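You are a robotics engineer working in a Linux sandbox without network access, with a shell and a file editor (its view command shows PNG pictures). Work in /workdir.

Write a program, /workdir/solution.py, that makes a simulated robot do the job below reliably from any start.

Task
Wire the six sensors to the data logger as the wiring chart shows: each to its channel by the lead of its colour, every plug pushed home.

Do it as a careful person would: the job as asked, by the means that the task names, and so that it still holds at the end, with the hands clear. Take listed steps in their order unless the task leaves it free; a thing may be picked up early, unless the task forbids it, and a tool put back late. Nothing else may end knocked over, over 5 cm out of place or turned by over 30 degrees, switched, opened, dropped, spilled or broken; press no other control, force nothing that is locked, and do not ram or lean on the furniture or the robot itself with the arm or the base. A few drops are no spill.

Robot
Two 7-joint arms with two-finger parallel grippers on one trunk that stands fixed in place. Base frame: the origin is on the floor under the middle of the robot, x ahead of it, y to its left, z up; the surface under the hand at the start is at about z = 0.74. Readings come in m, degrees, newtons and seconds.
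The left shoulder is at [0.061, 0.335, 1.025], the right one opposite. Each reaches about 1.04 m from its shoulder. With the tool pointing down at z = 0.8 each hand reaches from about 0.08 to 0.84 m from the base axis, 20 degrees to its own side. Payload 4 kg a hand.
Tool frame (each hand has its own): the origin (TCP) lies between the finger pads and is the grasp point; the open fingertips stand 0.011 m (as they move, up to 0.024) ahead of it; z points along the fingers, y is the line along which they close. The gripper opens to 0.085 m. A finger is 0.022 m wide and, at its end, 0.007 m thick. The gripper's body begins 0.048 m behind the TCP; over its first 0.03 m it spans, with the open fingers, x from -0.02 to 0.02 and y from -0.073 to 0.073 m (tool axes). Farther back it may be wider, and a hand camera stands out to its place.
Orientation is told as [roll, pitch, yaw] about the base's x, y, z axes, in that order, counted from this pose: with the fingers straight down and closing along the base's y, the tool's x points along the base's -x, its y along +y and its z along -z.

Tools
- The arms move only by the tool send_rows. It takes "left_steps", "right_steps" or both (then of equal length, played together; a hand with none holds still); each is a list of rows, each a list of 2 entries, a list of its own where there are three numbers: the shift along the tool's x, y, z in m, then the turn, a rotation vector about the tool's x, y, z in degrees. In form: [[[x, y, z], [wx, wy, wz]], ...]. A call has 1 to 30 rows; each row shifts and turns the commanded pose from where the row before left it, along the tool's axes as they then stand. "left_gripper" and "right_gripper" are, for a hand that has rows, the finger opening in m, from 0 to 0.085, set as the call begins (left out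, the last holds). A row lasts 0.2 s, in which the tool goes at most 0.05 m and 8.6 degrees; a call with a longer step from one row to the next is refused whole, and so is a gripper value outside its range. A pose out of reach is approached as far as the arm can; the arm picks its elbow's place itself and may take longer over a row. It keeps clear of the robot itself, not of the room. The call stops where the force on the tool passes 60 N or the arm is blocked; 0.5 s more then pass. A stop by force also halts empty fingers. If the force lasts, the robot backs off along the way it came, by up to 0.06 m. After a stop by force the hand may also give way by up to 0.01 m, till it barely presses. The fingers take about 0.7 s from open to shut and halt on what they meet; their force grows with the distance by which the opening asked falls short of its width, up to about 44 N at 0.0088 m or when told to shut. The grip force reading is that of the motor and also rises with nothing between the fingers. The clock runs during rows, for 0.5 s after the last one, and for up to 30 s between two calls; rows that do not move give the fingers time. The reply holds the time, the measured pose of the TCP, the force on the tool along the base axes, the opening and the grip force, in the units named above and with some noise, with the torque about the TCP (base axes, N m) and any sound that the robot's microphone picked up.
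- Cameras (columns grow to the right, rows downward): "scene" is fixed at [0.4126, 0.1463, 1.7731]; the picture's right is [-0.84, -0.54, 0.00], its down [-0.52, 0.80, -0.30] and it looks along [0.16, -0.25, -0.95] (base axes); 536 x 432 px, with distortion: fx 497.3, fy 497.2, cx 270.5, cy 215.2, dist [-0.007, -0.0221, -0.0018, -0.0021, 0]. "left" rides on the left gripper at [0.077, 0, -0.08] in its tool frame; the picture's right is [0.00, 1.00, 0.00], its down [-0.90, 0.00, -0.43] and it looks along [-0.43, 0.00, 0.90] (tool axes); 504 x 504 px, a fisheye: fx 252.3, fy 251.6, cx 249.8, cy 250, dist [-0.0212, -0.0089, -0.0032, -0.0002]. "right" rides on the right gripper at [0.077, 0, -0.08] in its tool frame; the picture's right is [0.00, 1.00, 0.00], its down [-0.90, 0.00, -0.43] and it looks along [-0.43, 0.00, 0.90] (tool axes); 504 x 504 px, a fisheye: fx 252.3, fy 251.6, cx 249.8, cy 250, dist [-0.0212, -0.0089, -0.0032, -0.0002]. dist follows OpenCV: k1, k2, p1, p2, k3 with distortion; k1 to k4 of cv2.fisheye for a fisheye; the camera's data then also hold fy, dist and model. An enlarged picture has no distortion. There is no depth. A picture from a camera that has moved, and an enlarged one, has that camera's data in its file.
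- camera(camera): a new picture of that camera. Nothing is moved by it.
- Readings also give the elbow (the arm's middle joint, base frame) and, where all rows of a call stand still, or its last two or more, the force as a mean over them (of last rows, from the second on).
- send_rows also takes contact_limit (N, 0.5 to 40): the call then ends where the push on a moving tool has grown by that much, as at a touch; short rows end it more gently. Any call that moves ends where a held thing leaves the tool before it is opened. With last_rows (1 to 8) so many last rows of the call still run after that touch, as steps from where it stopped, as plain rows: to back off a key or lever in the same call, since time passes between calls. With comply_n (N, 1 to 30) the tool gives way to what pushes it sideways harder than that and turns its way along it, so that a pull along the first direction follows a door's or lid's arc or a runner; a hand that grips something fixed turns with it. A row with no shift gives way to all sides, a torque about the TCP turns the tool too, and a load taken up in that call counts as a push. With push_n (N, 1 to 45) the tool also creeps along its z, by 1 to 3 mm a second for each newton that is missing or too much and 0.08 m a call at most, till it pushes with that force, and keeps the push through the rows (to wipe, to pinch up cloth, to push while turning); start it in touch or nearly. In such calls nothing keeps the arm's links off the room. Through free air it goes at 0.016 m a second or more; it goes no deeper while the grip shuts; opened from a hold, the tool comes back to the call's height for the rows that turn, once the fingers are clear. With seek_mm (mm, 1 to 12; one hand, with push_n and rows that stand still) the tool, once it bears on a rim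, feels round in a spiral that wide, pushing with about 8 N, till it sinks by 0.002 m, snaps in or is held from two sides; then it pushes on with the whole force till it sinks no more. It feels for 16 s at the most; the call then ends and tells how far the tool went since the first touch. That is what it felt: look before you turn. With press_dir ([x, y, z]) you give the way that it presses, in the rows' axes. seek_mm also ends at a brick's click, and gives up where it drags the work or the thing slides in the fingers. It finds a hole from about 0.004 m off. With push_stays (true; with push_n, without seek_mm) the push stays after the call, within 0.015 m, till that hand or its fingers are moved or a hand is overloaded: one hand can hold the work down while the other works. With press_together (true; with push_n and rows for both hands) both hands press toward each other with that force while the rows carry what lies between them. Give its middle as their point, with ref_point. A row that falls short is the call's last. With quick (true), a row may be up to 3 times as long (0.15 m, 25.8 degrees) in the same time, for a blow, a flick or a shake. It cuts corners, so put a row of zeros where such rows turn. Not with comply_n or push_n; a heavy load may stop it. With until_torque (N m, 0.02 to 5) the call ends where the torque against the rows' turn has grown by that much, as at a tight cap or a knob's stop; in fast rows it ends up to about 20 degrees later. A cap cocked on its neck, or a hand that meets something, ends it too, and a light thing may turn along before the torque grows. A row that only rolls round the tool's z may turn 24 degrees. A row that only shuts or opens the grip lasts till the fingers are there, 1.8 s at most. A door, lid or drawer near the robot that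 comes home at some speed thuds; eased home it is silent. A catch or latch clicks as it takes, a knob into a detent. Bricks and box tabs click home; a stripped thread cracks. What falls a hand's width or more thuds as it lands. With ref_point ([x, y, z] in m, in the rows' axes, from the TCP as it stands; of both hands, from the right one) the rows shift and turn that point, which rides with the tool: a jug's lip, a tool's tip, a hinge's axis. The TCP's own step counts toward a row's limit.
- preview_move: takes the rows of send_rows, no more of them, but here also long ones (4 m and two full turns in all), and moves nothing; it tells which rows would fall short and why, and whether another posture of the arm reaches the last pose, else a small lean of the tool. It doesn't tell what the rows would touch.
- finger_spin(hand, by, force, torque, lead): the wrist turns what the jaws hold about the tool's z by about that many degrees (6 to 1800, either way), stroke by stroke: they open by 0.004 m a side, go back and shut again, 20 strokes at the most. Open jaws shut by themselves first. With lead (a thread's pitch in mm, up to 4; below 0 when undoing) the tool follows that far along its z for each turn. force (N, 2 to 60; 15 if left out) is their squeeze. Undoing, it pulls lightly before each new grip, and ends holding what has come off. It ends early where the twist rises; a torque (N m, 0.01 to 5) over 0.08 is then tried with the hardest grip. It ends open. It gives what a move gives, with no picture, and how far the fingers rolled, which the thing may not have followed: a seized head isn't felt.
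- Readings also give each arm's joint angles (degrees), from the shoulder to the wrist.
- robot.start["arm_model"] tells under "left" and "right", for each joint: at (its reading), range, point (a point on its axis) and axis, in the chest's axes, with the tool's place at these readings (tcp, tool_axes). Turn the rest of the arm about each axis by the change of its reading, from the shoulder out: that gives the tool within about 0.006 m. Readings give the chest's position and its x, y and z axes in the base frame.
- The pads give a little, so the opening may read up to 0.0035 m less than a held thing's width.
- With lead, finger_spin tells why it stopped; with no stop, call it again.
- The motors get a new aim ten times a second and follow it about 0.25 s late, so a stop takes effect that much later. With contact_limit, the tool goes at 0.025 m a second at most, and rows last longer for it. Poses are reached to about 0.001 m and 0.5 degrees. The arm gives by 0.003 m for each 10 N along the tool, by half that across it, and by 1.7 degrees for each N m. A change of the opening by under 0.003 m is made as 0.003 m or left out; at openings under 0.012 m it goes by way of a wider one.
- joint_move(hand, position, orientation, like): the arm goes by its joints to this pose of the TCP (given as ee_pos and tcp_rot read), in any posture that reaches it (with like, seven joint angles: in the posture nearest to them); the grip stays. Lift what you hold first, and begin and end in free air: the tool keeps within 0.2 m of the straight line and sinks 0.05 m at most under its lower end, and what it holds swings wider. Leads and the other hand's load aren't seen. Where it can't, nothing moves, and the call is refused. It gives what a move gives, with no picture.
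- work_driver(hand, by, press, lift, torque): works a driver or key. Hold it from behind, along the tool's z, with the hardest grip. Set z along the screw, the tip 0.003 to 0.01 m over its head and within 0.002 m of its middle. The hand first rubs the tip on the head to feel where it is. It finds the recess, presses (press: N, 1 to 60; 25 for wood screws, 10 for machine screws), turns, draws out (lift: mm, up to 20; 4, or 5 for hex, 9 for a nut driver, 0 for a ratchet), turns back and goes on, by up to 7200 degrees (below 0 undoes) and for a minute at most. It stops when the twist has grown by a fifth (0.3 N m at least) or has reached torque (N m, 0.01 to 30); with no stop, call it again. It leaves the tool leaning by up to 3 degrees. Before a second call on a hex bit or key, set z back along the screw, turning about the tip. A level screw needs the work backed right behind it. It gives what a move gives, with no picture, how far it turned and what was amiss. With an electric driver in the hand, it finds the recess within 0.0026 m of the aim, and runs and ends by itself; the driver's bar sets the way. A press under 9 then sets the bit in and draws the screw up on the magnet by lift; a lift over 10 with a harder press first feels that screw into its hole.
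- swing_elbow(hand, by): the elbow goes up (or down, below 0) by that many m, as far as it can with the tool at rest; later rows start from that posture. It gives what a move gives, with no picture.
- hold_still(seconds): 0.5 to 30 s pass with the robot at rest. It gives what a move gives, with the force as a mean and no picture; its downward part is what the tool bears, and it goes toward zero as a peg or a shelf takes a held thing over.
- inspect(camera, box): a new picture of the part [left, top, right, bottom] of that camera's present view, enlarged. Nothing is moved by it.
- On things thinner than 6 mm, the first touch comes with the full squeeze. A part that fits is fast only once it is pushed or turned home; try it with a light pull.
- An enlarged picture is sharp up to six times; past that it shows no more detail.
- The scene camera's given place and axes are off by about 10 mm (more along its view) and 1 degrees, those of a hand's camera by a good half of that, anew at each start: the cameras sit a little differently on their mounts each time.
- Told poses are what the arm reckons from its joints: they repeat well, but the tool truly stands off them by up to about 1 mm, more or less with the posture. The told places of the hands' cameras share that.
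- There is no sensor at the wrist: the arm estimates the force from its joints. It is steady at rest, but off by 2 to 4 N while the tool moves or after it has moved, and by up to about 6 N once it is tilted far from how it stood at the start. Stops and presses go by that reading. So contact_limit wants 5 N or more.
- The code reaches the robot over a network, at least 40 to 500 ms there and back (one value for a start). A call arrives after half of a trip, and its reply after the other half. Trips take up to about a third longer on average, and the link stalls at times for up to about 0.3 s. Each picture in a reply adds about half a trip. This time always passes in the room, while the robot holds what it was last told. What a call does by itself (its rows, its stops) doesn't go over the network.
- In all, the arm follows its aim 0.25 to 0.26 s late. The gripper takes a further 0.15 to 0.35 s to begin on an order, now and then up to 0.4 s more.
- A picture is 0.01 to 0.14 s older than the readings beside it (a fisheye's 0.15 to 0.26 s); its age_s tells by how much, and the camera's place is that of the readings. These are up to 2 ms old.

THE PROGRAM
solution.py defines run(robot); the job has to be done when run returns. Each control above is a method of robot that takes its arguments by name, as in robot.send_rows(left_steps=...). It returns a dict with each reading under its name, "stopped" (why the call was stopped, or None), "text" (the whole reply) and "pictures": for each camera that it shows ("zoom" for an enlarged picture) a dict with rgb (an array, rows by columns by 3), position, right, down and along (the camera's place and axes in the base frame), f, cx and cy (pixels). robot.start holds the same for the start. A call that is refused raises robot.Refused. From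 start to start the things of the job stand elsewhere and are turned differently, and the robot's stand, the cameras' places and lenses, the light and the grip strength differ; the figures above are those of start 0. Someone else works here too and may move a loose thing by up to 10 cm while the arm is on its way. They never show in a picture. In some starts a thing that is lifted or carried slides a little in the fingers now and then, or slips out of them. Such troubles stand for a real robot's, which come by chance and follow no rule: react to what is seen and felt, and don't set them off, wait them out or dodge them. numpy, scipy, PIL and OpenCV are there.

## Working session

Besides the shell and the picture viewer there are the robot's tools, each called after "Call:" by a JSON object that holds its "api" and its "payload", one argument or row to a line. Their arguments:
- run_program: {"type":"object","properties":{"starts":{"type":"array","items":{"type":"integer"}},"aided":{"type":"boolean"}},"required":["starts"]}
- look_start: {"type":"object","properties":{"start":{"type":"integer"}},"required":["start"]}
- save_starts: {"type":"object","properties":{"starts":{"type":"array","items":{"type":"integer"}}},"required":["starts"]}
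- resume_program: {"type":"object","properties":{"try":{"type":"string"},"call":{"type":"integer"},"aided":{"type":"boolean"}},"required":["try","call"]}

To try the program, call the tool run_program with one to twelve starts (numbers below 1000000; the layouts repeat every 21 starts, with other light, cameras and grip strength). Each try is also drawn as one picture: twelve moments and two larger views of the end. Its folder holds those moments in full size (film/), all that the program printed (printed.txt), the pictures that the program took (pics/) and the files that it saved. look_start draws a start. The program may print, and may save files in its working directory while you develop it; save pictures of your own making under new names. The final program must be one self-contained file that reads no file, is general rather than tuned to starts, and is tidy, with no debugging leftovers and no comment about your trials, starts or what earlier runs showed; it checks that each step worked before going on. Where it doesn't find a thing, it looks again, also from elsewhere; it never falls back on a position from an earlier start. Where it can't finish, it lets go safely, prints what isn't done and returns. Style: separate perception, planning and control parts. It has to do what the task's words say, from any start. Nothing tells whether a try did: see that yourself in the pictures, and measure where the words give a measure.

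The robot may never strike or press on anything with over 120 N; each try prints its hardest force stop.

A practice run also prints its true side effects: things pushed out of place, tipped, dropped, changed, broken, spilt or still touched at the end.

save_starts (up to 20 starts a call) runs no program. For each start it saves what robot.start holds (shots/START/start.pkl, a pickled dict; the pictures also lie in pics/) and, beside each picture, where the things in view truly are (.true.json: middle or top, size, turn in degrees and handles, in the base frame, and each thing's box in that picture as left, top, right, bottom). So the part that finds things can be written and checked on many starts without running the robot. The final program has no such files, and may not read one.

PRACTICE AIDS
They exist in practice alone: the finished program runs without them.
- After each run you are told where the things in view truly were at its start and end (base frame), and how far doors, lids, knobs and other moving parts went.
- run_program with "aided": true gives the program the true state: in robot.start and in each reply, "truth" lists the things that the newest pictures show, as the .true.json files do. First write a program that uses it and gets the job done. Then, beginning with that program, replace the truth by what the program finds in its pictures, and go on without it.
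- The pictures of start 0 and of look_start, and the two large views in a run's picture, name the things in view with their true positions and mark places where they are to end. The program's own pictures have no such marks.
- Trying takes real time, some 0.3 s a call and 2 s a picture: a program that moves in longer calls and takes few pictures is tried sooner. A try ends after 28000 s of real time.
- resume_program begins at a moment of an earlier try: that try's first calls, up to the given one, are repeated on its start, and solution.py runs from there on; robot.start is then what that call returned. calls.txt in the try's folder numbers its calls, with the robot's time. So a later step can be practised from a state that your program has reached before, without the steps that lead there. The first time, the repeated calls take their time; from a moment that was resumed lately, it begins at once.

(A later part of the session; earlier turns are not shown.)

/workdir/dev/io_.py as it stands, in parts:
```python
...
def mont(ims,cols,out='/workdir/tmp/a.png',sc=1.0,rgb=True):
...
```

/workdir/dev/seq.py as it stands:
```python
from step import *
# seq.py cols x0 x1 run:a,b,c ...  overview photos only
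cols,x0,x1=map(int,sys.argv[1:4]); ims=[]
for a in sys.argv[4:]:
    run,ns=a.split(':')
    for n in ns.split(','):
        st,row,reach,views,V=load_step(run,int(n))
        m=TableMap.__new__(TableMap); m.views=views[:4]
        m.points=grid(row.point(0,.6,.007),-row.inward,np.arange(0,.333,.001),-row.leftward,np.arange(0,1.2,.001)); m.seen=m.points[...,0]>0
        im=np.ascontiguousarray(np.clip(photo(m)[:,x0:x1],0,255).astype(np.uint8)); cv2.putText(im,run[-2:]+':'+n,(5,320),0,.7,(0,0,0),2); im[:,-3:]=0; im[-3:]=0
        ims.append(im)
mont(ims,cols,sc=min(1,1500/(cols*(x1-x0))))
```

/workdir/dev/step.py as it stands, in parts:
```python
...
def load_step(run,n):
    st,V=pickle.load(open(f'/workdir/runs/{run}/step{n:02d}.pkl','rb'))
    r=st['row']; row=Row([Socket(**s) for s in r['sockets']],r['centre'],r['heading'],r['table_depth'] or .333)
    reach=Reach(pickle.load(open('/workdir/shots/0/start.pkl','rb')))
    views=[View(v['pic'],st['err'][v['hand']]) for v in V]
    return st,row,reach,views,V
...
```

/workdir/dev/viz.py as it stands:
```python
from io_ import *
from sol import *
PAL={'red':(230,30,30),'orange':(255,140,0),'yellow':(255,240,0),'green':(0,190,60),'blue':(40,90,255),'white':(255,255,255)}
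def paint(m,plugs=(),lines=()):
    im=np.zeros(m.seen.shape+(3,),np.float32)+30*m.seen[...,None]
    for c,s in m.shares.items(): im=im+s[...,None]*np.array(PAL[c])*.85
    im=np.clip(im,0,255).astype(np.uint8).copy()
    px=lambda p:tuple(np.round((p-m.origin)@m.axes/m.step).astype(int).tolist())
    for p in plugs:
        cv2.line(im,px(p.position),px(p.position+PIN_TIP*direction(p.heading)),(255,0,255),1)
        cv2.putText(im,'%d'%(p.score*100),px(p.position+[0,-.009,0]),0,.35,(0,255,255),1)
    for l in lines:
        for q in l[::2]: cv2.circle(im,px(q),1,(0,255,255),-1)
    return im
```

View /workdir/runs/026_start44/film.png

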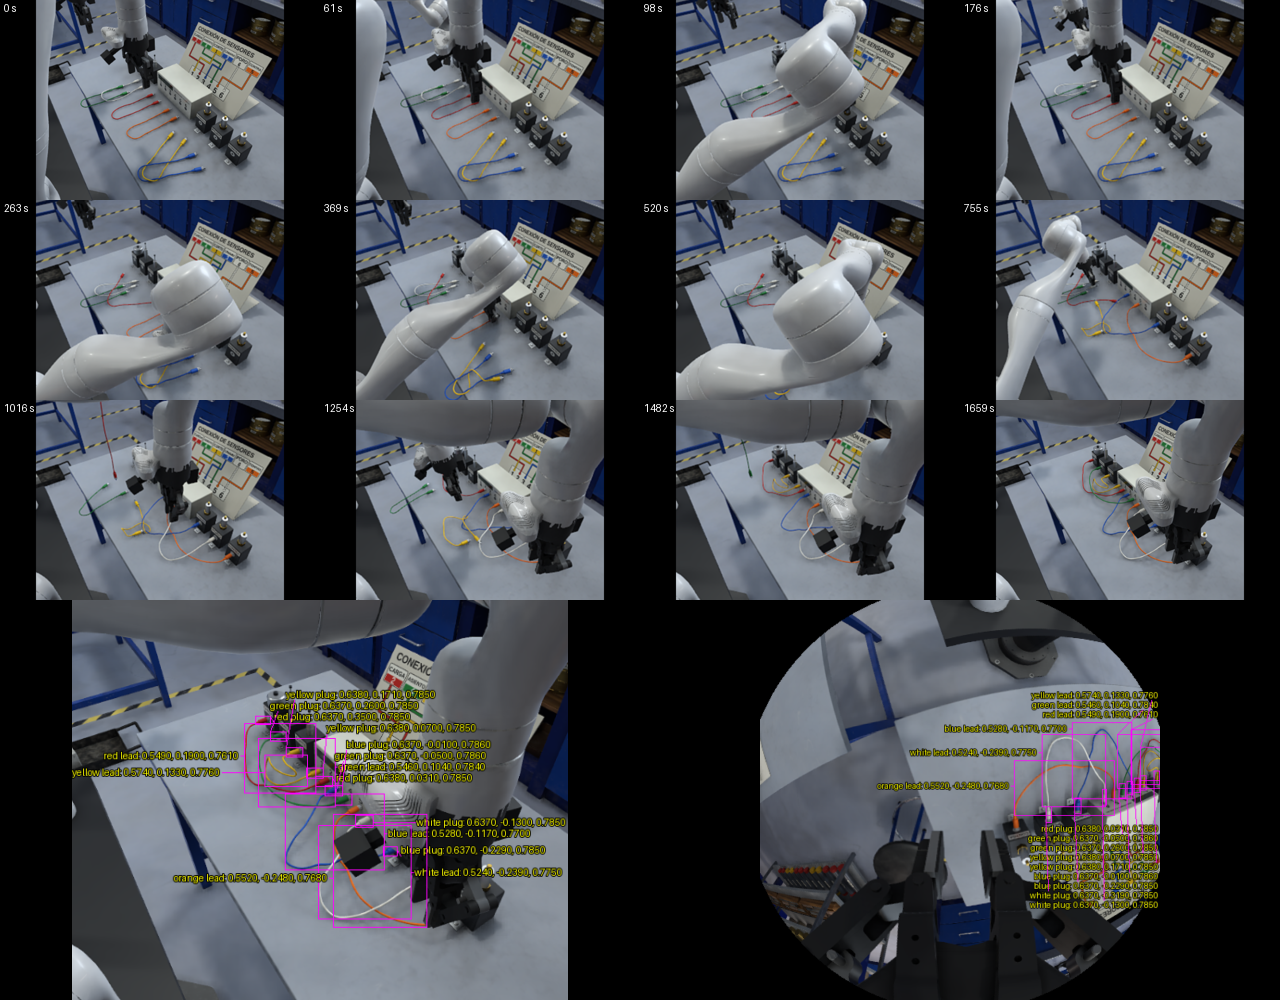

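```bash
cd /workdir && awk '/==== step 16/,/==== step 17/' runs/026_start44/log.txt | cut -c1-230; awk '/==== step 20/,/==== step 21/' runs/026_start44/log.txt | cut -c1-200 | tail -14; cd dev && python - <<'EOF'
from step import *
st,row,reach,views,V=load_step('026_start44',21)
ims=[cv2.resize(v.rgb,(300,300),interpolation=cv2.INTER_AREA) for v in views[:12]]
mont(ims,4)
import shutil; shutil.copy('/workdir/tmp/a.png','/workdir/tmp/b.png')
EOF
python seq.py 2 130 1070 026_start44:3,4,5,7,8,9,10,16,17,20
```

```text
 419  1172  ==== step 16 take_step R...RB.OWBWO 
 419  1172  joints left [-42, 18, -77, 107, -154, -60, -37]
 419  1172  joints right [-31, 14, -55, 87, -169, -85, -39]
 424  1174  choose_errand (L(yellow under ['blue']), L(green under [])) (E(white[591.1 150.5] h-2 s0.92->x-park ybo), E(red[590.2 69.7] h-4 s0.91->x-park ybowg), E(yellow[556.7 -246.4] h22 s0.89->x-park owrg), E(blue[538.4 -322.5]
 430  1185  choose_move E(yellow[427.3 -103.0] h-8 s0.88->yellow-channel) => M(left G(b2 P([421.3 -102.2 765.4] y-8 p-12)) P([502.2 485.8 1224.7] y19 p-16) P([463.4 253.8 1032.2] y-11 p-12) P([545.0 69.8 839.7] y0 p-12))
 432  1188   offset_of yellow [425.3 -102.7 746.7] -7.7500 => [-0.0 -0.4 -0.0]
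 433  1190    > ('l', '[420.8 -102.3 765.9]', [-0.3, 1.0, 1.9], 0.0212) stopped in row 8 (left hand): the force on the tool changed by as much None
 433  1190   lower left P([421.3 -102.6 762.4] y-8 p-12) => 0.0035
 434  1192    > ('l', '[420.9 -102.4 766.2]', [0.0, 0.4, 1.5], 0.0137) None None
 434  1192   shut left => None
 435  1195  take left yellow[427.3 -103.0] h-8 s0.88 G(b2 P([421.3 -102.2 765.4] y-8 p-12)) => H([-2.4 0.0 20.2] p-12.0)
 436  1216   > ('l', '[488.7 -131.2 1246.4]', [1.4, 1.0, -6.9], 0.0137) stopped in row 27 (left hand): the force on the tool changed by as muc None
 436  1216   GO FAILED ('left', 'P([596.4 69.8 803.9] y0 p-12)', 'P([488.7 -131.2 1246.4] y-45 p-33)', [21.6, 32.8, -65.0, 48.3, -134.9, -82.9, -22.0])
 436  1216  plug_in left (P([389.6 -97.9 839.7] y-8 p-12), P([490.4 -133.2 1089.7] y-45 p-12), P([490.4 -133.2 1309.7] y-45 p-40), P([501.7 168.3 1309.7] y-21 p-28), P([502.2 485.8 1309.7] y19 p-28), P([502.2 485.8 1224.7] y19 p-1
 438  1240   lower left P([419.8 -157.6 766.4] y-27 p-12) => 0.0011
 441  1254   let_go left 1.0197 => None
 441  1254  put_down left (P([382.3 -138.7 790.4] y-27 p-12), P([419.8 -157.6 766.4] y-27 p-12)) => None
 441  1254  ==== step 17 take_step R...RB.OWBWO 
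 536  1560   offset_of green [395.6 -54.0 746.7] -94.1400 => [-0.8 0.1 -0.0]
 537  1563    > ('r', '[395.7 -50.2 766.1]', [-2.2, -0.2, 1.8], 0.0212) stopped in row 8 (right hand): the force on the tool changed by as muc None
 537  1563   lower right P([395.1 -49.9 762.4] y-94 p-12) => 0.0037
 538  1565    > ('r', '[396.0 -50.2 766.3]', [-1.8, -0.5, 1.4], 0.0141) None None
 538  1565   shut right => None
 539  1568  take right green[395.5 -55.9] h-94 s0.89 G(b2 P([395.9 -50.0 765.4] y-94 p-12)) => H([-1.6 0.0 20.2] p-12.0)
 541  1581   fit_hold P([597.3 -49.7 804.3] y0 p-12) H([-1.6 0.0 20.2] p-12.0) => (H([-2.5 -0.2 20.8] p-11.6), 0.5750)
 541  1581   ring [0.0 -0.1 0.5] 0.87
 544  1587    > ('r', '[625.1 -50.2 806.0]', [-10.7, -1.9, 4.0], 0.0141) None None
 545  1589    > ('r', '[628.7 -50.0 806.0]', [-13.9, -2.7, 4.7], 0.0141) None snap
 545  1589   push right P([627.5 -50.1 805.1] y0 p-12) [1000.0 0.5 0.0] => True
 548  1595   let_go right 0.8597 => None
 548  1595  plug_in right (P([398.2 -18.1 773.4] y-94 p-12)) green-channel H([-1.6 0.0 20.2] p-12.0) => True
 548  1595  ==== step 21 check_sockets RGYYRBGOWBWO 
```

View /workdir/tmp/b.png

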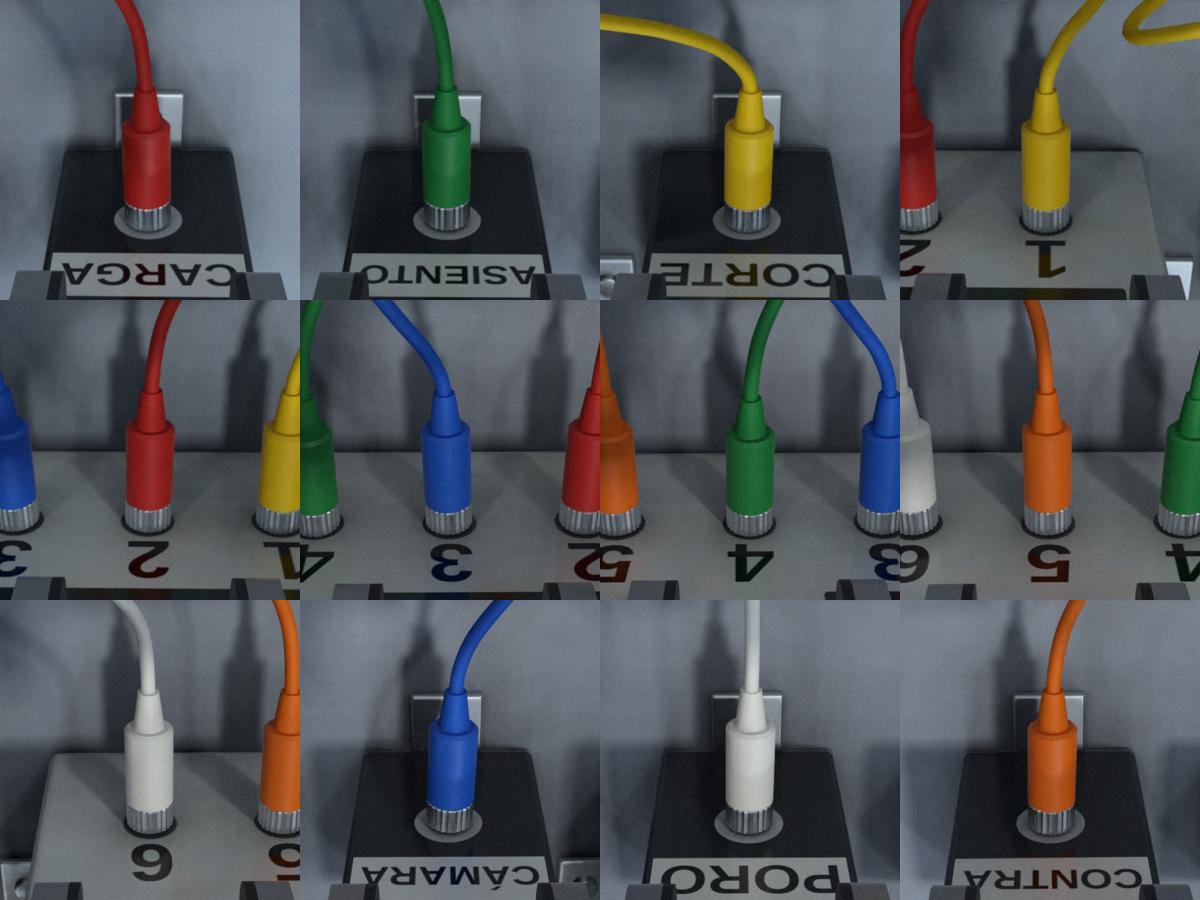

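View /workdir/tmp/a.png

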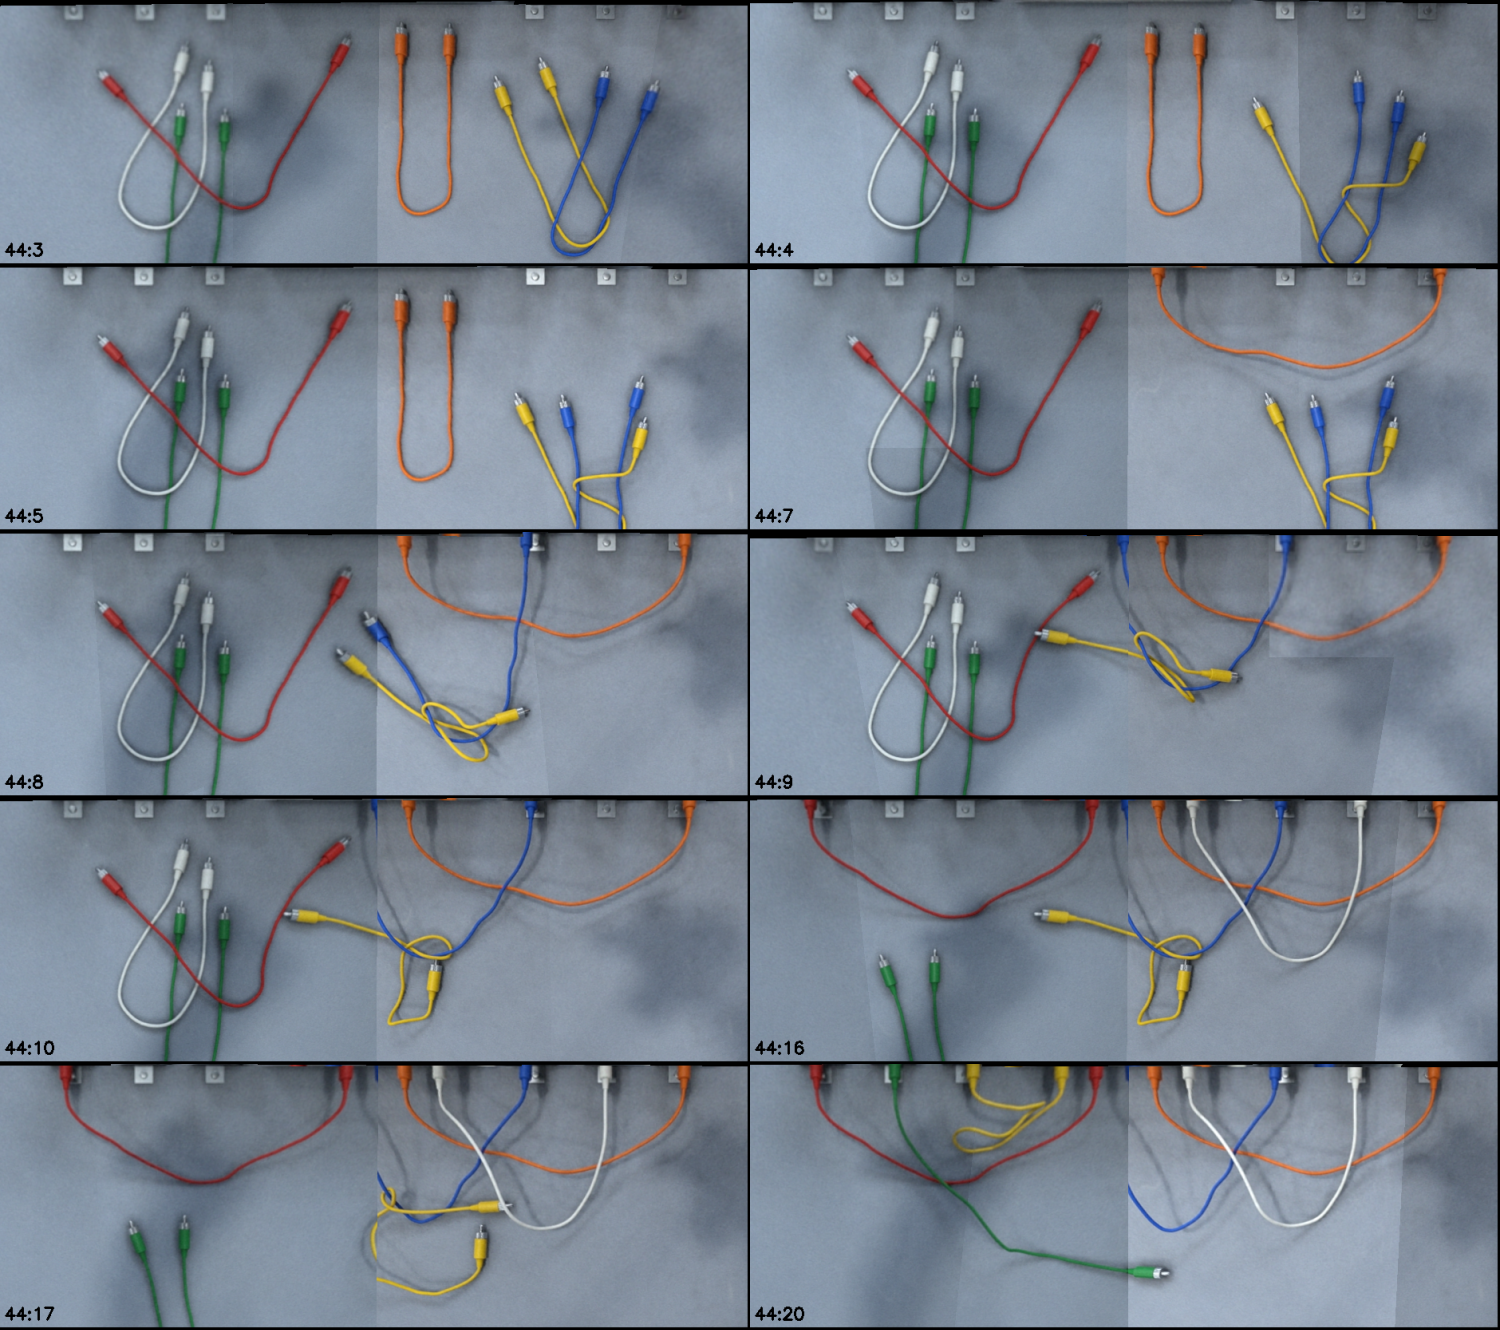

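Call:
{"api": "run_program", "payload": {
  "starts": [42,43,46,48,49,51,52,53,54,55,56,59]
}}

```text
start 42: the program ran to its end; ended at 1630 s after 565 calls; force stops 0; side effects: none; picture: runs/027_start42/film.png
truly, at the start (base frame, m): red lead middle [0.478, -0.126, 0.744]; red plug middle [0.589, -0.053, 0.747], turned -68.0 degrees; red plug middle [0.605, -0.112, 0.747], turned -73.0 degrees; green lead middle [0.493, 0.236, 0.743]; green plug middle [0.623, 0.239, 0.747], turned -102.0 degrees; green plug middle [0.611, 0.181, 0.747], turned -102.0 degrees; yellow lead middle [0.494, -0.316, 0.743]; yellow plug middle [0.623, -0.295, 0.747], turned -94.0 degrees; yellow plug middle [0.618, -0.356, 0.747], turned -94.0 degrees; blue lead middle [0.487, -0.488, 0.743]; blue plug middle [0.583, -0.401, 0.747], turned -61.0 degrees; blue plug middle [0.612, -0.453, 0.747], turned -61.0 degrees; white lead middle [0.417, 0.069, 0.743]; white plug middle [0.547, 0.07, 0.747], turned -103.0 degrees; white plug middle [0.534, 0.011, 0.747], turned -103.0 degrees; orange lead middle [0.495, -0.19, 0.744]
truly, at the end (base frame, m): red lead middle [0.608, 0.09, 0.788]; red plug middle [0.687, -0.069, 0.785], turned -91.0 degrees; red plug middle [0.687, 0.25, 0.786], turned 84.0 degrees; green lead middle [0.595, 0.005, 0.762]; green plug middle [0.687, 0.16, 0.785], turned -89.0 degrees; green plug middle [0.688, -0.15, 0.786], turned -90.0 degrees; yellow lead middle [0.565, 0.024, 0.765]; yellow plug middle [0.687, -0.03, 0.785], turned -90.0 degrees; yellow plug middle [0.687, 0.07, 0.785], turned 90.0 degrees; blue lead middle [0.593, -0.234, 0.762]; blue plug middle [0.688, -0.33, 0.785], turned -90.0 degrees; blue plug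 middle [0.688, -0.11, 0.785], turned -90.0 degrees; white lead middle [0.599, -0.341, 0.762]; white plug middle [0.688, -0.42, 0.785], turned -90.0 degrees; white plug middle [0.688, -0.23, 0.785], turned -90.0 degrees; orange lead middle [0.599, -0.349, 0.762]
All six sensors are wired, with every plug home.

start 43: the program ran to its end; ended at 1364 s after 515 calls; force stops 0; side effects: none; picture: runs/027_start43/film.png
truly, at the start (base frame, m): red lead middle [0.371, -0.01, 0.743]; red plug middle [0.49, 0.041, 0.747], turned -80.0 degrees; red plug middle [0.5, -0.018, 0.747], turned -80.0 degrees; green lead middle [0.295, 0.124, 0.742]; green plug middle [0.418, 0.166, 0.747], turned -79.0 degrees; green plug middle [0.423, 0.108, 0.747], turned -87.0 degrees; yellow lead middle [0.339, -0.24, 0.743]; yellow plug middle [0.466, -0.212, 0.747], turned -91.0 degrees; yellow plug middle [0.465, -0.272, 0.747], turned -91.0 degrees; blue lead middle [0.318, -0.437, 0.743]; blue plug middle [0.429, -0.368, 0.747], turned -71.0 degrees; blue plug middle [0.448, -0.425, 0.747], turned -71.0 degrees; white lead middle [0.399, 0.146, 0.743]; white plug middle [0.522, 0.177, 0.747], turned -91.0 degrees; white plug middle [0.53, 0.115, 0.747], turned -91.0 degrees; orange lead middle [0.428, -0.098, 0.743]
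truly, at the end (base frame, m): red lead middle [0.517, 0.139, 0.759]; red plug middle [0.586, -0.019, 0.785], turned -91.0 degrees; red plug middle [0.588, 0.3, 0.785], turned -90.0 degrees; green lead middle [0.495, 0.055, 0.78]; green plug middle [0.588, -0.1, 0.786], turned 90.0 degrees; green plug middle [0.587, 0.21, 0.785], turned -89.0 degrees; yellow lead middle [0.466, 0.078, 0.766]; yellow plug middle [0.588, 0.02, 0.785], turned -90.0 degrees; yellow plug middle [0.588, 0.12, 0.786], turned 89.0 degrees; blue lead middle [0.49, -0.183, 0.766]; blue plug middle [0.588, -0.28, 0.785], turned -90.0 degrees; blue plug middle [0.588, -0.06, 0.785], turned -90.0 degrees; white lead middle [0.475, -0.279, 0.759]; white plug middle [0.587, -0.37, 0.785], turned 91.0 degrees; white plug middle [0.588, -0.18, 0.785], turned -90.0 degrees; orange lead middle [0.503, -0.3, 0.773]
All six sensors are wired, with every plug home.

start 46: the program ran to its end; ended at 1300 s after 534 calls; force stops 0; side effects: none; picture: runs/027_start46/film.png
truly, at the start (base frame, m): red lead middle [0.399, -0.11, 0.743]; red plug middle [0.509, -0.041, 0.747], turned -71.0 degrees; red plug middle [0.528, -0.098, 0.747], turned -71.0 degrees; green lead middle [0.348, 0.168, 0.743]; green plug middle [0.469, 0.215, 0.747], turned -82.0 degrees; green plug middle [0.478, 0.155, 0.747], turned -82.0 degrees; yellow lead middle [0.411, -0.33, 0.743]; yellow plug middle [0.529, -0.276, 0.747], turned -79.0 degrees; yellow plug middle [0.541, -0.335, 0.747], turned -79.0 degrees; blue lead middle [0.417, -0.464, 0.743]; blue plug middle [0.536, -0.411, 0.747], turned -80.0 degrees; blue plug middle [0.547, -0.471, 0.747], turned -80.0 degrees; white lead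 middle [0.403, 0.064, 0.743]; white plug middle [0.533, 0.063, 0.747], turned -104.0 degrees; white plug middle [0.519, 0.004, 0.747], turned -104.0 degrees; orange lead middle [0.401, -0.225, 0.743]
truly, at the end (base frame, m): red lead middle [0.499, 0.091, 0.761]; red plug middle [0.588, 0.25, 0.785], turned -90.0 degrees; red plug middle [0.588, -0.07, 0.785], turned -91.0 degrees; green lead middle [0.504, 0.004, 0.773]; green plug middle [0.586, -0.15, 0.785], turned -90.0 degrees; green plug middle [0.588, 0.16, 0.786], turned -90.0 degrees; yellow lead middle [0.465, 0.019, 0.761]; yellow plug middle [0.588, 0.07, 0.786], turned -90.0 degrees; yellow plug middle [0.588, -0.03, 0.785], turned -90.0 degrees; blue lead middle [0.475, -0.221, 0.761]; blue plug middle [0.588, -0.11, 0.785], turned -89.0 degrees; blue plug middle [0.588, -0.33, 0.785], turned -90.0 degrees; white lead middle [0.473, -0.328, 0.764]; white plug middle [0.588, -0.42, 0.785], turned 90.0 degrees; white plug middle [0.588, -0.23, 0.785], turned -89.0 degrees; orange lead middle [0.5, -0.351, 0.76]
All six sensors are wired, with every plug home.

start 48: the program ran to its end; ended at 1248 s after 514 calls; force stops 0; side effects: none; picture: runs/027_start48/film.png
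truly, at the start (base frame, m): red lead middle [0.49, 0.005, 0.743]; red plug middle [0.613, 0.047, 0.747], turned -85.0 degrees; red plug middle [0.619, -0.013, 0.747], turned -85.0 degrees; green lead middle [0.488, 0.329, 0.743]; green plug middle [0.617, 0.348, 0.747], turned -95.0 degrees; green plug middle [0.612, 0.289, 0.747], turned -95.0 degrees; yellow lead middle [0.421, -0.129, 0.744]; yellow plug middle [0.544, -0.088, 0.747], turned -84.0 degrees; yellow plug middle [0.55, -0.144, 0.747], turned -90.0 degrees; blue lead middle [0.419, -0.207, 0.743]; blue plug middle [0.548, -0.225, 0.747], turned -105.0 degrees; blue plug middle [0.525, -0.28, 0.747], turned -111.0 degrees; white lead middle [0.469, 0.142, 0.743]; white plug middle [0.577, 0.215, 0.747], turned -69.0 degrees; white plug middle [0.598, 0.159, 0.747], turned -69.0 degrees; orange lead middle [0.526, -0.117, 0.744]
truly, at the end (base frame, m): red lead middle [0.6, 0.191, 0.774]; red plug middle [0.688, 0.35, 0.785], turned -90.0 degrees; red plug middle [0.687, 0.03, 0.785], turned 90.0 degrees; green lead middle [0.592, 0.105, 0.769]; green plug middle [0.687, 0.26, 0.785], turned -89.0 degrees; green plug middle [0.687, -0.049, 0.785], turned -91.0 degrees; yellow lead middle [0.565, 0.12, 0.762]; yellow plug middle [0.688, 0.07, 0.785], turned -90.0 degrees; yellow plug middle [0.687, 0.17, 0.785], turned 91.0 degrees; blue lead middle [0.603, -0.134, 0.76]; blue plug middle [0.687, -0.23, 0.786], turned -89.0 degrees; blue plug middle [0.687, -0.01, 0.785], turned -90.0 degrees; white lead middle [0.573, -0.227, 0.76]; white plug middle [0.687, -0.32, 0.785], turned 92.0 degrees; white plug middle [0.688, -0.13, 0.785], turned -90.0 degrees; orange lead middle [0.601, -0.252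, 0.766]
All six sensors are wired, with every plug home.

start 49: the program ran to its end; ended at 1312 s after 492 calls; force stops 0; side effects: none; picture: runs/027_start49/film.png
truly, at the start (base frame, m): red lead middle [0.384, -0.162, 0.744]; red plug middle [0.466, -0.077, 0.747], turned -65.0 degrees; red plug middle [0.515, -0.113, 0.747], turned -61.0 degrees; green lead middle [0.306, 0.117, 0.742]; green plug middle [0.435, 0.131, 0.747], turned -97.0 degrees; green plug middle [0.428, 0.071, 0.747], turned -97.0 degrees; yellow lead middle [0.306, -0.209, 0.742]; yellow plug middle [0.432, -0.21, 0.747], turned -99.0 degrees; yellow plug middle [0.428, -0.258, 0.747], turned -100.0 degrees; blue lead middle [0.368, -0.427, 0.743]; blue plug middle [0.498, -0.437, 0.747], turned -108.0 degrees; blue plug middle [0.479, -0.495, 0.747], turned -108.0 degrees; white lead middle [0.411, -0.01, 0.743]; white plug middle [0.521, 0.059, 0.747], turned -71.0 degrees; white plug middle [0.54, 0.002, 0.747], turned -71.0 degrees; orange lead middle [0.407, -0.202, 0.745]
truly, at the end (base frame, m): red lead middle [0.496, 0.091, 0.772]; red plug middle [0.588, -0.069, 0.785], turned 89.0 degrees; red plug middle [0.588, 0.25, 0.785], turned 91.0 degrees; green lead middle [0.494, 0.005, 0.767]; green plug middle [0.588, 0.16, 0.785], turned -90.0 degrees; green plug middle [0.588, -0.149, 0.785], turned -91.0 degrees; yellow lead middle [0.466, 0.028, 0.759]; yellow plug middle [0.587, 0.07, 0.785], turned -90.0 degrees; yellow plug middle [0.587, -0.03, 0.785], turned -90.0 degrees; blue lead middle [0.482, -0.223, 0.766]; blue plug middle [0.588, -0.33, 0.786], turned -90.0 degrees; blue plug middle [0.587, -0.11, 0.785], turned -90.0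 degrees; white lead middle [0.491, -0.311, 0.763]; white plug middle [0.588, -0.42, 0.785], turned -90.0 degrees; white plug middle [0.588, -0.23, 0.785], turned -90.0 degrees; orange lead middle [0.5, -0.351, 0.761]
All six sensors are wired, with every plug home.

start 51: the program ran to its end; ended at 1459 s after 575 calls; force stops 0; side effects: none; picture: runs/027_start51/film.png
truly, at the start (base frame, m): red lead middle [0.458, -0.076, 0.743]; red plug middle [0.588, -0.073, 0.747], turned -102.0 degrees; red plug middle [0.575, -0.132, 0.747], turned -102.0 degrees; green lead middle [0.475, 0.154, 0.743]; green plug middle [0.6, 0.192, 0.747], turned -87.0 degrees; green plug middle [0.603, 0.132, 0.747], turned -87.0 degrees; yellow lead middle [0.51, -0.315, 0.743]; yellow plug middle [0.64, -0.313, 0.747], turned -103.0 degrees; yellow plug middle [0.627, -0.372, 0.747], turned -103.0 degrees; blue lead middle [0.48, -0.488, 0.743]; blue plug middle [0.601, -0.441, 0.747], turned -82.0 degrees; blue plug middle [0.609, -0.5, 0.747], turned -82.0 degrees; white lead middle [0.484, 0.015, 0.743]; white plug middle [0.6, 0.075, 0.747], turned -76.0 degrees; white plug middle [0.614, 0.017, 0.747], turned -76.0 degrees; orange lead middle [0.466, -0.166, 0.743]
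truly, at the end (base frame, m): red lead middle [0.597, 0.039, 0.768]; red plug middle [0.688, 0.2, 0.785], turned -90.0 degrees; red plug middle [0.687, -0.119, 0.785], turned -91.0 degrees; green lead middle [0.593, -0.045, 0.766]; green plug middle [0.688, 0.11, 0.785], turned -89.0 degrees; green plug middle [0.687, -0.199, 0.785], turned -92.0 degrees; yellow lead middle [0.566, -0.031, 0.758]; yellow plug middle [0.687, 0.02, 0.785], turned -90.0 degrees; yellow plug middle [0.687, -0.08, 0.785], turned -90.0 degrees; blue lead middle [0.576, -0.269, 0.759]; blue plug middle [0.687, -0.16, 0.785], turned -89.0 degrees; blue plug middle [0.688, -0.38, 0.785], turned -90.0 degrees; white lead middle [0.571, -0.374, 0.763]; white plug middle [0.688, -0.28, 0.785], turned -90.0 degrees; white plug middle [0.687, -0.47, 0.785], turned -90.0 degrees; orange lead middle [0.598, -0.399, 0.766]
All six sensors are wired, with every plug home.

start 52: the program ran to its end; ended at 1297 s after 512 calls; force stops 0; side effects: none; picture: runs/027_start52/film.png
truly, at the start (base frame, m): red lead middle [0.449, -0.013, 0.745]; red plug middle [0.561, 0.02, 0.747], turned 114.0 degrees; red plug middle [0.578, -0.033, 0.747], turned 79.0 degrees; green lead middle [0.464, 0.226, 0.743]; green plug middle [0.579, 0.286, 0.747], turned -76.0 degrees; green plug middle [0.594, 0.228, 0.747], turned -76.0 degrees; yellow lead middle [0.457, -0.286, 0.743]; yellow plug middle [0.568, -0.218, 0.747], turned -72.0 degrees; yellow plug middle [0.587, -0.276, 0.747], turned -72.0 degrees; blue lead middle [0.434, -0.437, 0.743]; blue plug middle [0.533, -0.353, 0.747], turned -63.0 degrees; blue plug middle [0.561, -0.406, 0.747], turned -63.0 degrees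; white lead middle [0.484, 0.073, 0.743]; white plug middle [0.604, 0.124, 0.747], turned -80.0 degrees; white plug middle [0.614, 0.065, 0.747], turned -80.0 degrees; orange lead middle [0.457, -0.122, 0.743]
truly, at the end (base frame, m): red lead middle [0.598, 0.14, 0.764]; red plug middle [0.686, -0.02, 0.785], turned 89.0 degrees; red plug middle [0.688, 0.3, 0.785], turned 91.0 degrees; green lead middle [0.599, 0.057, 0.774]; green plug middle [0.688, -0.1, 0.785], turned -94.0 degrees; green plug middle [0.688, 0.21, 0.785], turned -89.0 degrees; yellow lead middle [0.564, 0.071, 0.768]; yellow plug middle [0.687, 0.02, 0.785], turned -90.0 degrees; yellow plug middle [0.688, 0.12, 0.785], turned 90.0 degrees; blue lead middle [0.601, -0.183, 0.763]; blue plug middle [0.686, -0.28, 0.785], turned -90.0 degrees; blue plug middle [0.688, -0.06, 0.785], turned -90.0 degrees; white lead middle [0.572, -0.278, 0.762]; white plug middle [0.687, -0.37, 0.785], turned 90.0 degrees; white plug middle [0.688, -0.18, 0.785], turned -90.0 degrees; orange lead middle [0.6, -0.3, 0.762]
All six sensors are wired, with every plug home.

start 53: the program ran to its end; ended at 1589 s after 580 calls; force stops 0; side effects: none; picture: runs/027_start53/film.png
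truly, at the start (base frame, m): red lead middle [0.387, 0.109, 0.743]; red plug middle [0.513, 0.141, 0.747], turned -89.0 degrees; red plug middle [0.514, 0.08, 0.747], turned -89.0 degrees; green lead middle [0.377, 0.372, 0.743]; green plug middle [0.506, 0.39, 0.747], turned -95.0 degrees; green plug middle [0.5, 0.33, 0.747], turned -95.0 degrees; yellow lead middle [0.386, -0.175, 0.743]; yellow plug middle [0.515, -0.157, 0.747], turned -95.0 degrees; yellow plug middle [0.509, -0.217, 0.747], turned -95.0 degrees; blue lead middle [0.391, -0.331, 0.743]; blue plug middle [0.503, -0.265, 0.747], turned -73.0 degrees; blue plug middle [0.521, -0.322, 0.747], turned -73.0 degrees; white lead middle [0.392, 0.244, 0.743]; white plug middle [0.52, 0.272, 0.747], turned -91.0 degrees; white plug middle [0.518, 0.212, 0.747], turned -91.0 degrees; orange lead middle [0.388, -0.026, 0.743]
truly, at the end (base frame, m): red lead middle [0.498, 0.241, 0.769]; red plug middle [0.588, 0.08, 0.785], turned 90.0 degrees; red plug middle [0.588, 0.4, 0.785], turned 91.0 degrees; green lead middle [0.504, 0.156, 0.77]; green plug middle [0.588, 0.0, 0.785], turned -90.0 degrees; green plug middle [0.588, 0.31, 0.785], turned -90.0 degrees; yellow lead middle [0.466, 0.17, 0.759]; yellow plug middle [0.587, 0.22, 0.785], turned -90.0 degrees; yellow plug middle [0.588, 0.12, 0.785], turned -90.0 degrees; blue lead middle [0.497, -0.083, 0.76]; blue plug middle [0.587, -0.18, 0.786], turned -91.0 degrees; blue plug middle [0.588, 0.04, 0.785], turned -90.0 degrees; white lead middle [0.471, -0.175, 0.762]; white plug middle [0.587, -0.08, 0.785], turned -90.0 degrees; white plug middle [0.588, -0.27, 0.785], turned -90.0 degrees; orange lead middle [0.519, -0.199, 0.76]
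All six sensors are wired, with every plug home.

start 54: the program ran to its end; ended at 1381 s after 495 calls; force stops 0; side effects: none; picture: runs/027_start54/film.png
truly, at the start (base frame, m): red lead middle [0.396, -0.057, 0.744]; red plug middle [0.498, 0.012, 0.747], turned -70.0 degrees; red plug middle [0.53, -0.035, 0.747], turned -71.0 degrees; green lead middle [0.388, 0.268, 0.743]; green plug middle [0.517, 0.252, 0.747], turned -110.0 degrees; green plug middle [0.496, 0.196, 0.747], turned -110.0 degrees; yellow lead middle [0.414, -0.22, 0.743]; yellow plug middle [0.541, -0.248, 0.747], turned -116.0 degrees; yellow plug middle [0.515, -0.302, 0.747], turned -116.0 degrees; blue lead middle [0.314, -0.438, 0.743]; blue plug middle [0.415, -0.355, 0.747], turned -64.0 degrees; blue plug middle [0.441, -0.408, 0.747], turned -64.0 degrees; white lead middle [0.402, 0.123, 0.743]; white plug middle [0.529, 0.151, 0.747], turned -91.0 degrees; white plug middle [0.528, 0.091, 0.747], turned -91.0 degrees; orange lead middle [0.374, -0.107, 0.744]
truly, at the end (base frame, m): red lead middle [0.508, 0.139, 0.772]; red plug middle [0.588, 0.3, 0.785], turned 90.0 degrees; red plug middle [0.588, -0.02, 0.785], turned 90.0 degrees; green lead middle [0.496, 0.055, 0.759]; green plug middle [0.588, 0.21, 0.785], turned -89.0 degrees; green plug middle [0.587, -0.099, 0.785], turned -91.0 degrees; yellow lead middle [0.509, 0.097, 0.775]; yellow plug middle [0.587, 0.02, 0.785], turned -90.0 degrees; yellow plug middle [0.588, 0.12, 0.786], turned -89.0 degrees; blue lead middle [0.492, -0.182, 0.762]; blue plug middle [0.588, -0.28, 0.785], turned -90.0 degrees; blue plug middle [0.588, -0.06, 0.785], turned -90.0 degrees;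 white lead middle [0.475, -0.279, 0.759]; white plug middle [0.588, -0.37, 0.785], turned 89.0 degrees; white plug middle [0.588, -0.18, 0.785], turned -90.0 degrees; orange lead middle [0.503, -0.299, 0.764]
All six sensors are wired, with every plug home.

start 55: the program ran to its end; ended at 1253 s after 532 calls; force stops 0; side effects: none; picture: runs/027_start55/film.png
truly, at the start (base frame, m): red lead middle [0.472, 0.043, 0.743]; red plug middle [0.584, 0.109, 0.747], turned -73.0 degrees; red plug middle [0.602, 0.052, 0.747], turned -73.0 degrees; green lead middle [0.44, 0.44, 0.743]; green plug middle [0.563, 0.398, 0.747], turned -122.0 degrees; green plug middle [0.531, 0.347, 0.747], turned -122.0 degrees; yellow lead middle [0.417, -0.205, 0.743]; yellow plug middle [0.525, -0.133, 0.747], turned -69.0 degrees; yellow plug middle [0.546, -0.189, 0.747], turned -69.0 degrees; blue lead middle [0.407, -0.3, 0.743]; blue plug middle [0.537, -0.285, 0.747], turned -98.0 degrees; blue plug middle [0.529, -0.345, 0.747], turned -98.0 degrees; white lead middle [0.398, 0.212, 0.743]; white plug middle [0.528, 0.211, 0.747], turned -104.0 degrees; white plug middle [0.514, 0.153, 0.747], turned -104.0 degrees; orange lead middle [0.432, -0.045, 0.743]
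truly, at the end (base frame, m): red lead middle [0.55, 0.241, 0.761]; red plug middle [0.638, 0.4, 0.785], turned -89.0 degrees; red plug middle [0.638, 0.08, 0.785], turned -90.0 degrees; green lead middle [0.546, 0.155, 0.762]; green plug middle [0.638, 0.31, 0.786], turned -90.0 degrees; green plug middle [0.638, 0.0, 0.785], turned -91.0 degrees; yellow lead middle [0.515, 0.167, 0.763]; yellow plug middle [0.638, 0.22, 0.786], turned -90.0 degrees; yellow plug middle [0.638, 0.12, 0.785], turned -90.0 degrees; blue lead middle [0.526, -0.075, 0.763]; blue plug middle [0.638, -0.18, 0.786], turned 92.0 degrees; blue plug middle [0.638, 0.04, 0.785], turned -90.0 degrees; white lead middle [0.545, -0.196, 0.767]; white plug middle [0.638, -0.27, 0.785], turned -90.0 degrees; white plug middle [0.638, -0.08, 0.785], turned -90.0 degrees; orange lead middle [0.55, -0.201, 0.761]
All six sensors are wired, with every plug home.

start 56: the program ran to its end; ended at 2224 s after 819 calls; force stops 0; side effects: none; picture: runs/027_start56/film.png
truly, at the start (base frame, m): red lead middle [0.387, -0.067, 0.744]; red plug middle [0.51, -0.026, 0.747], turned -82.0 degrees; red plug middle [0.515, -0.084, 0.747], turned -85.0 degrees; green lead middle [0.286, 0.119, 0.741]; green plug middle [0.406, 0.17, 0.747], turned -81.0 degrees; green plug middle [0.416, 0.111, 0.747], turned -81.0 degrees; yellow lead middle [0.352, -0.313, 0.743]; yellow plug middle [0.479, -0.286, 0.747], turned -91.0 degrees; yellow plug middle [0.477, -0.347, 0.747], turned -91.0 degrees; blue lead middle [0.421, -0.45, 0.743]; blue plug middle [0.55, -0.462, 0.747], turned -109.0 degrees; blue plug middle [0.53, -0.519, 0.747], turned -109.0 degrees; white lead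 middle [0.417, 0.091, 0.743]; white plug middle [0.542, 0.137, 0.747], turned -110.0 degrees; white plug middle [0.522, 0.081, 0.747], turned -110.0 degrees; orange lead middle [0.433, -0.096, 0.744]
truly, at the end (base frame, m): red lead middle [0.503, 0.089, 0.763]; red plug middle [0.588, -0.069, 0.785], turned -91.0 degrees; red plug middle [0.588, 0.25, 0.785], turned 92.0 degrees; green lead middle [0.496, 0.004, 0.782]; green plug middle [0.588, -0.15, 0.785], turned 91.0 degrees; green plug middle [0.586, 0.16, 0.785], turned -89.0 degrees; yellow lead middle [0.465, 0.022, 0.763]; yellow plug middle [0.587, 0.07, 0.785], turned -90.0 degrees; yellow plug middle [0.587, -0.03, 0.786], turned -91.0 degrees; blue lead middle [0.478, -0.207, 0.766]; blue plug middle [0.588, -0.33, 0.785], turned -90.0 degrees; blue plug middle [0.587, -0.11, 0.785], turned 90.0 degrees; white lead middle [0.495, -0.352, 0.763]; white plug middle [0.587, -0.229, 0.785], turned -91.0 degrees; white plug middle [0.588, -0.42, 0.785], turned -90.0 degrees; orange lead middle [0.504, -0.354, 0.758]
All six sensors are wired, with every plug home.

start 59: the program ran to its end; ended at 1490 s after 574 calls; force stops 0; side effects: none; picture: runs/027_start59/film.png
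truly, at the start (base frame, m): red lead middle [0.416, 0.03, 0.743]; red plug middle [0.546, 0.015, 0.747], turned -110.0 degrees; red plug middle [0.525, -0.041, 0.747], turned -110.0 degrees; green lead middle [0.42, 0.249, 0.743]; green plug middle [0.54, 0.299, 0.747], turned -81.0 degrees; green plug middle [0.549, 0.239, 0.747], turned -81.0 degrees; yellow lead middle [0.399, -0.233, 0.743]; yellow plug middle [0.529, -0.22, 0.747], turned -98.0 degrees; yellow plug middle [0.521, -0.28, 0.747], turned -98.0 degrees; blue lead middle [0.465, -0.399, 0.743]; blue plug middle [0.594, -0.414, 0.747], turned -110.0 degrees; blue plug middle [0.574, -0.47, 0.747], turned -110.0 degrees; white lead middle [0.401, 0.155, 0.743]; white plug middle [0.531, 0.14, 0.747], turned -110.0 degrees; white plug middle [0.51, 0.084, 0.747], turned -110.0 degrees; orange lead middle [0.475, -0.112, 0.743]
truly, at the end (base frame, m): red lead middle [0.558, 0.138, 0.768]; red plug middle [0.638, -0.019, 0.785], turned 89.0 degrees; red plug middle [0.637, 0.3, 0.785], turned -89.0 degrees; green lead middle [0.562, 0.056, 0.759]; green plug middle [0.638, -0.1, 0.785], turned -91.0 degrees; green plug middle [0.638, 0.21, 0.785], turned -90.0 degrees; yellow lead middle [0.515, 0.073, 0.769]; yellow plug middle [0.638, 0.02, 0.785], turned -90.0 degrees; yellow plug middle [0.638, 0.12, 0.785], turned 90.0 degrees; blue lead middle [0.525, -0.169, 0.758]; blue plug middle [0.637, -0.06, 0.785], turned -89.0 degrees; blue plug middle [0.637, -0.279, 0.785], turned -91.0 degrees; white lead middle [0.523, -0.281, 0.765]; white plug middle [0.638, -0.37, 0.785], turned 92.0 degrees; white plug middle [0.638, -0.18, 0.785], turned -90.0 degrees; orange lead middle [0.548, -0.298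, 0.765]
All six sensors are wired, with every plug home.
```

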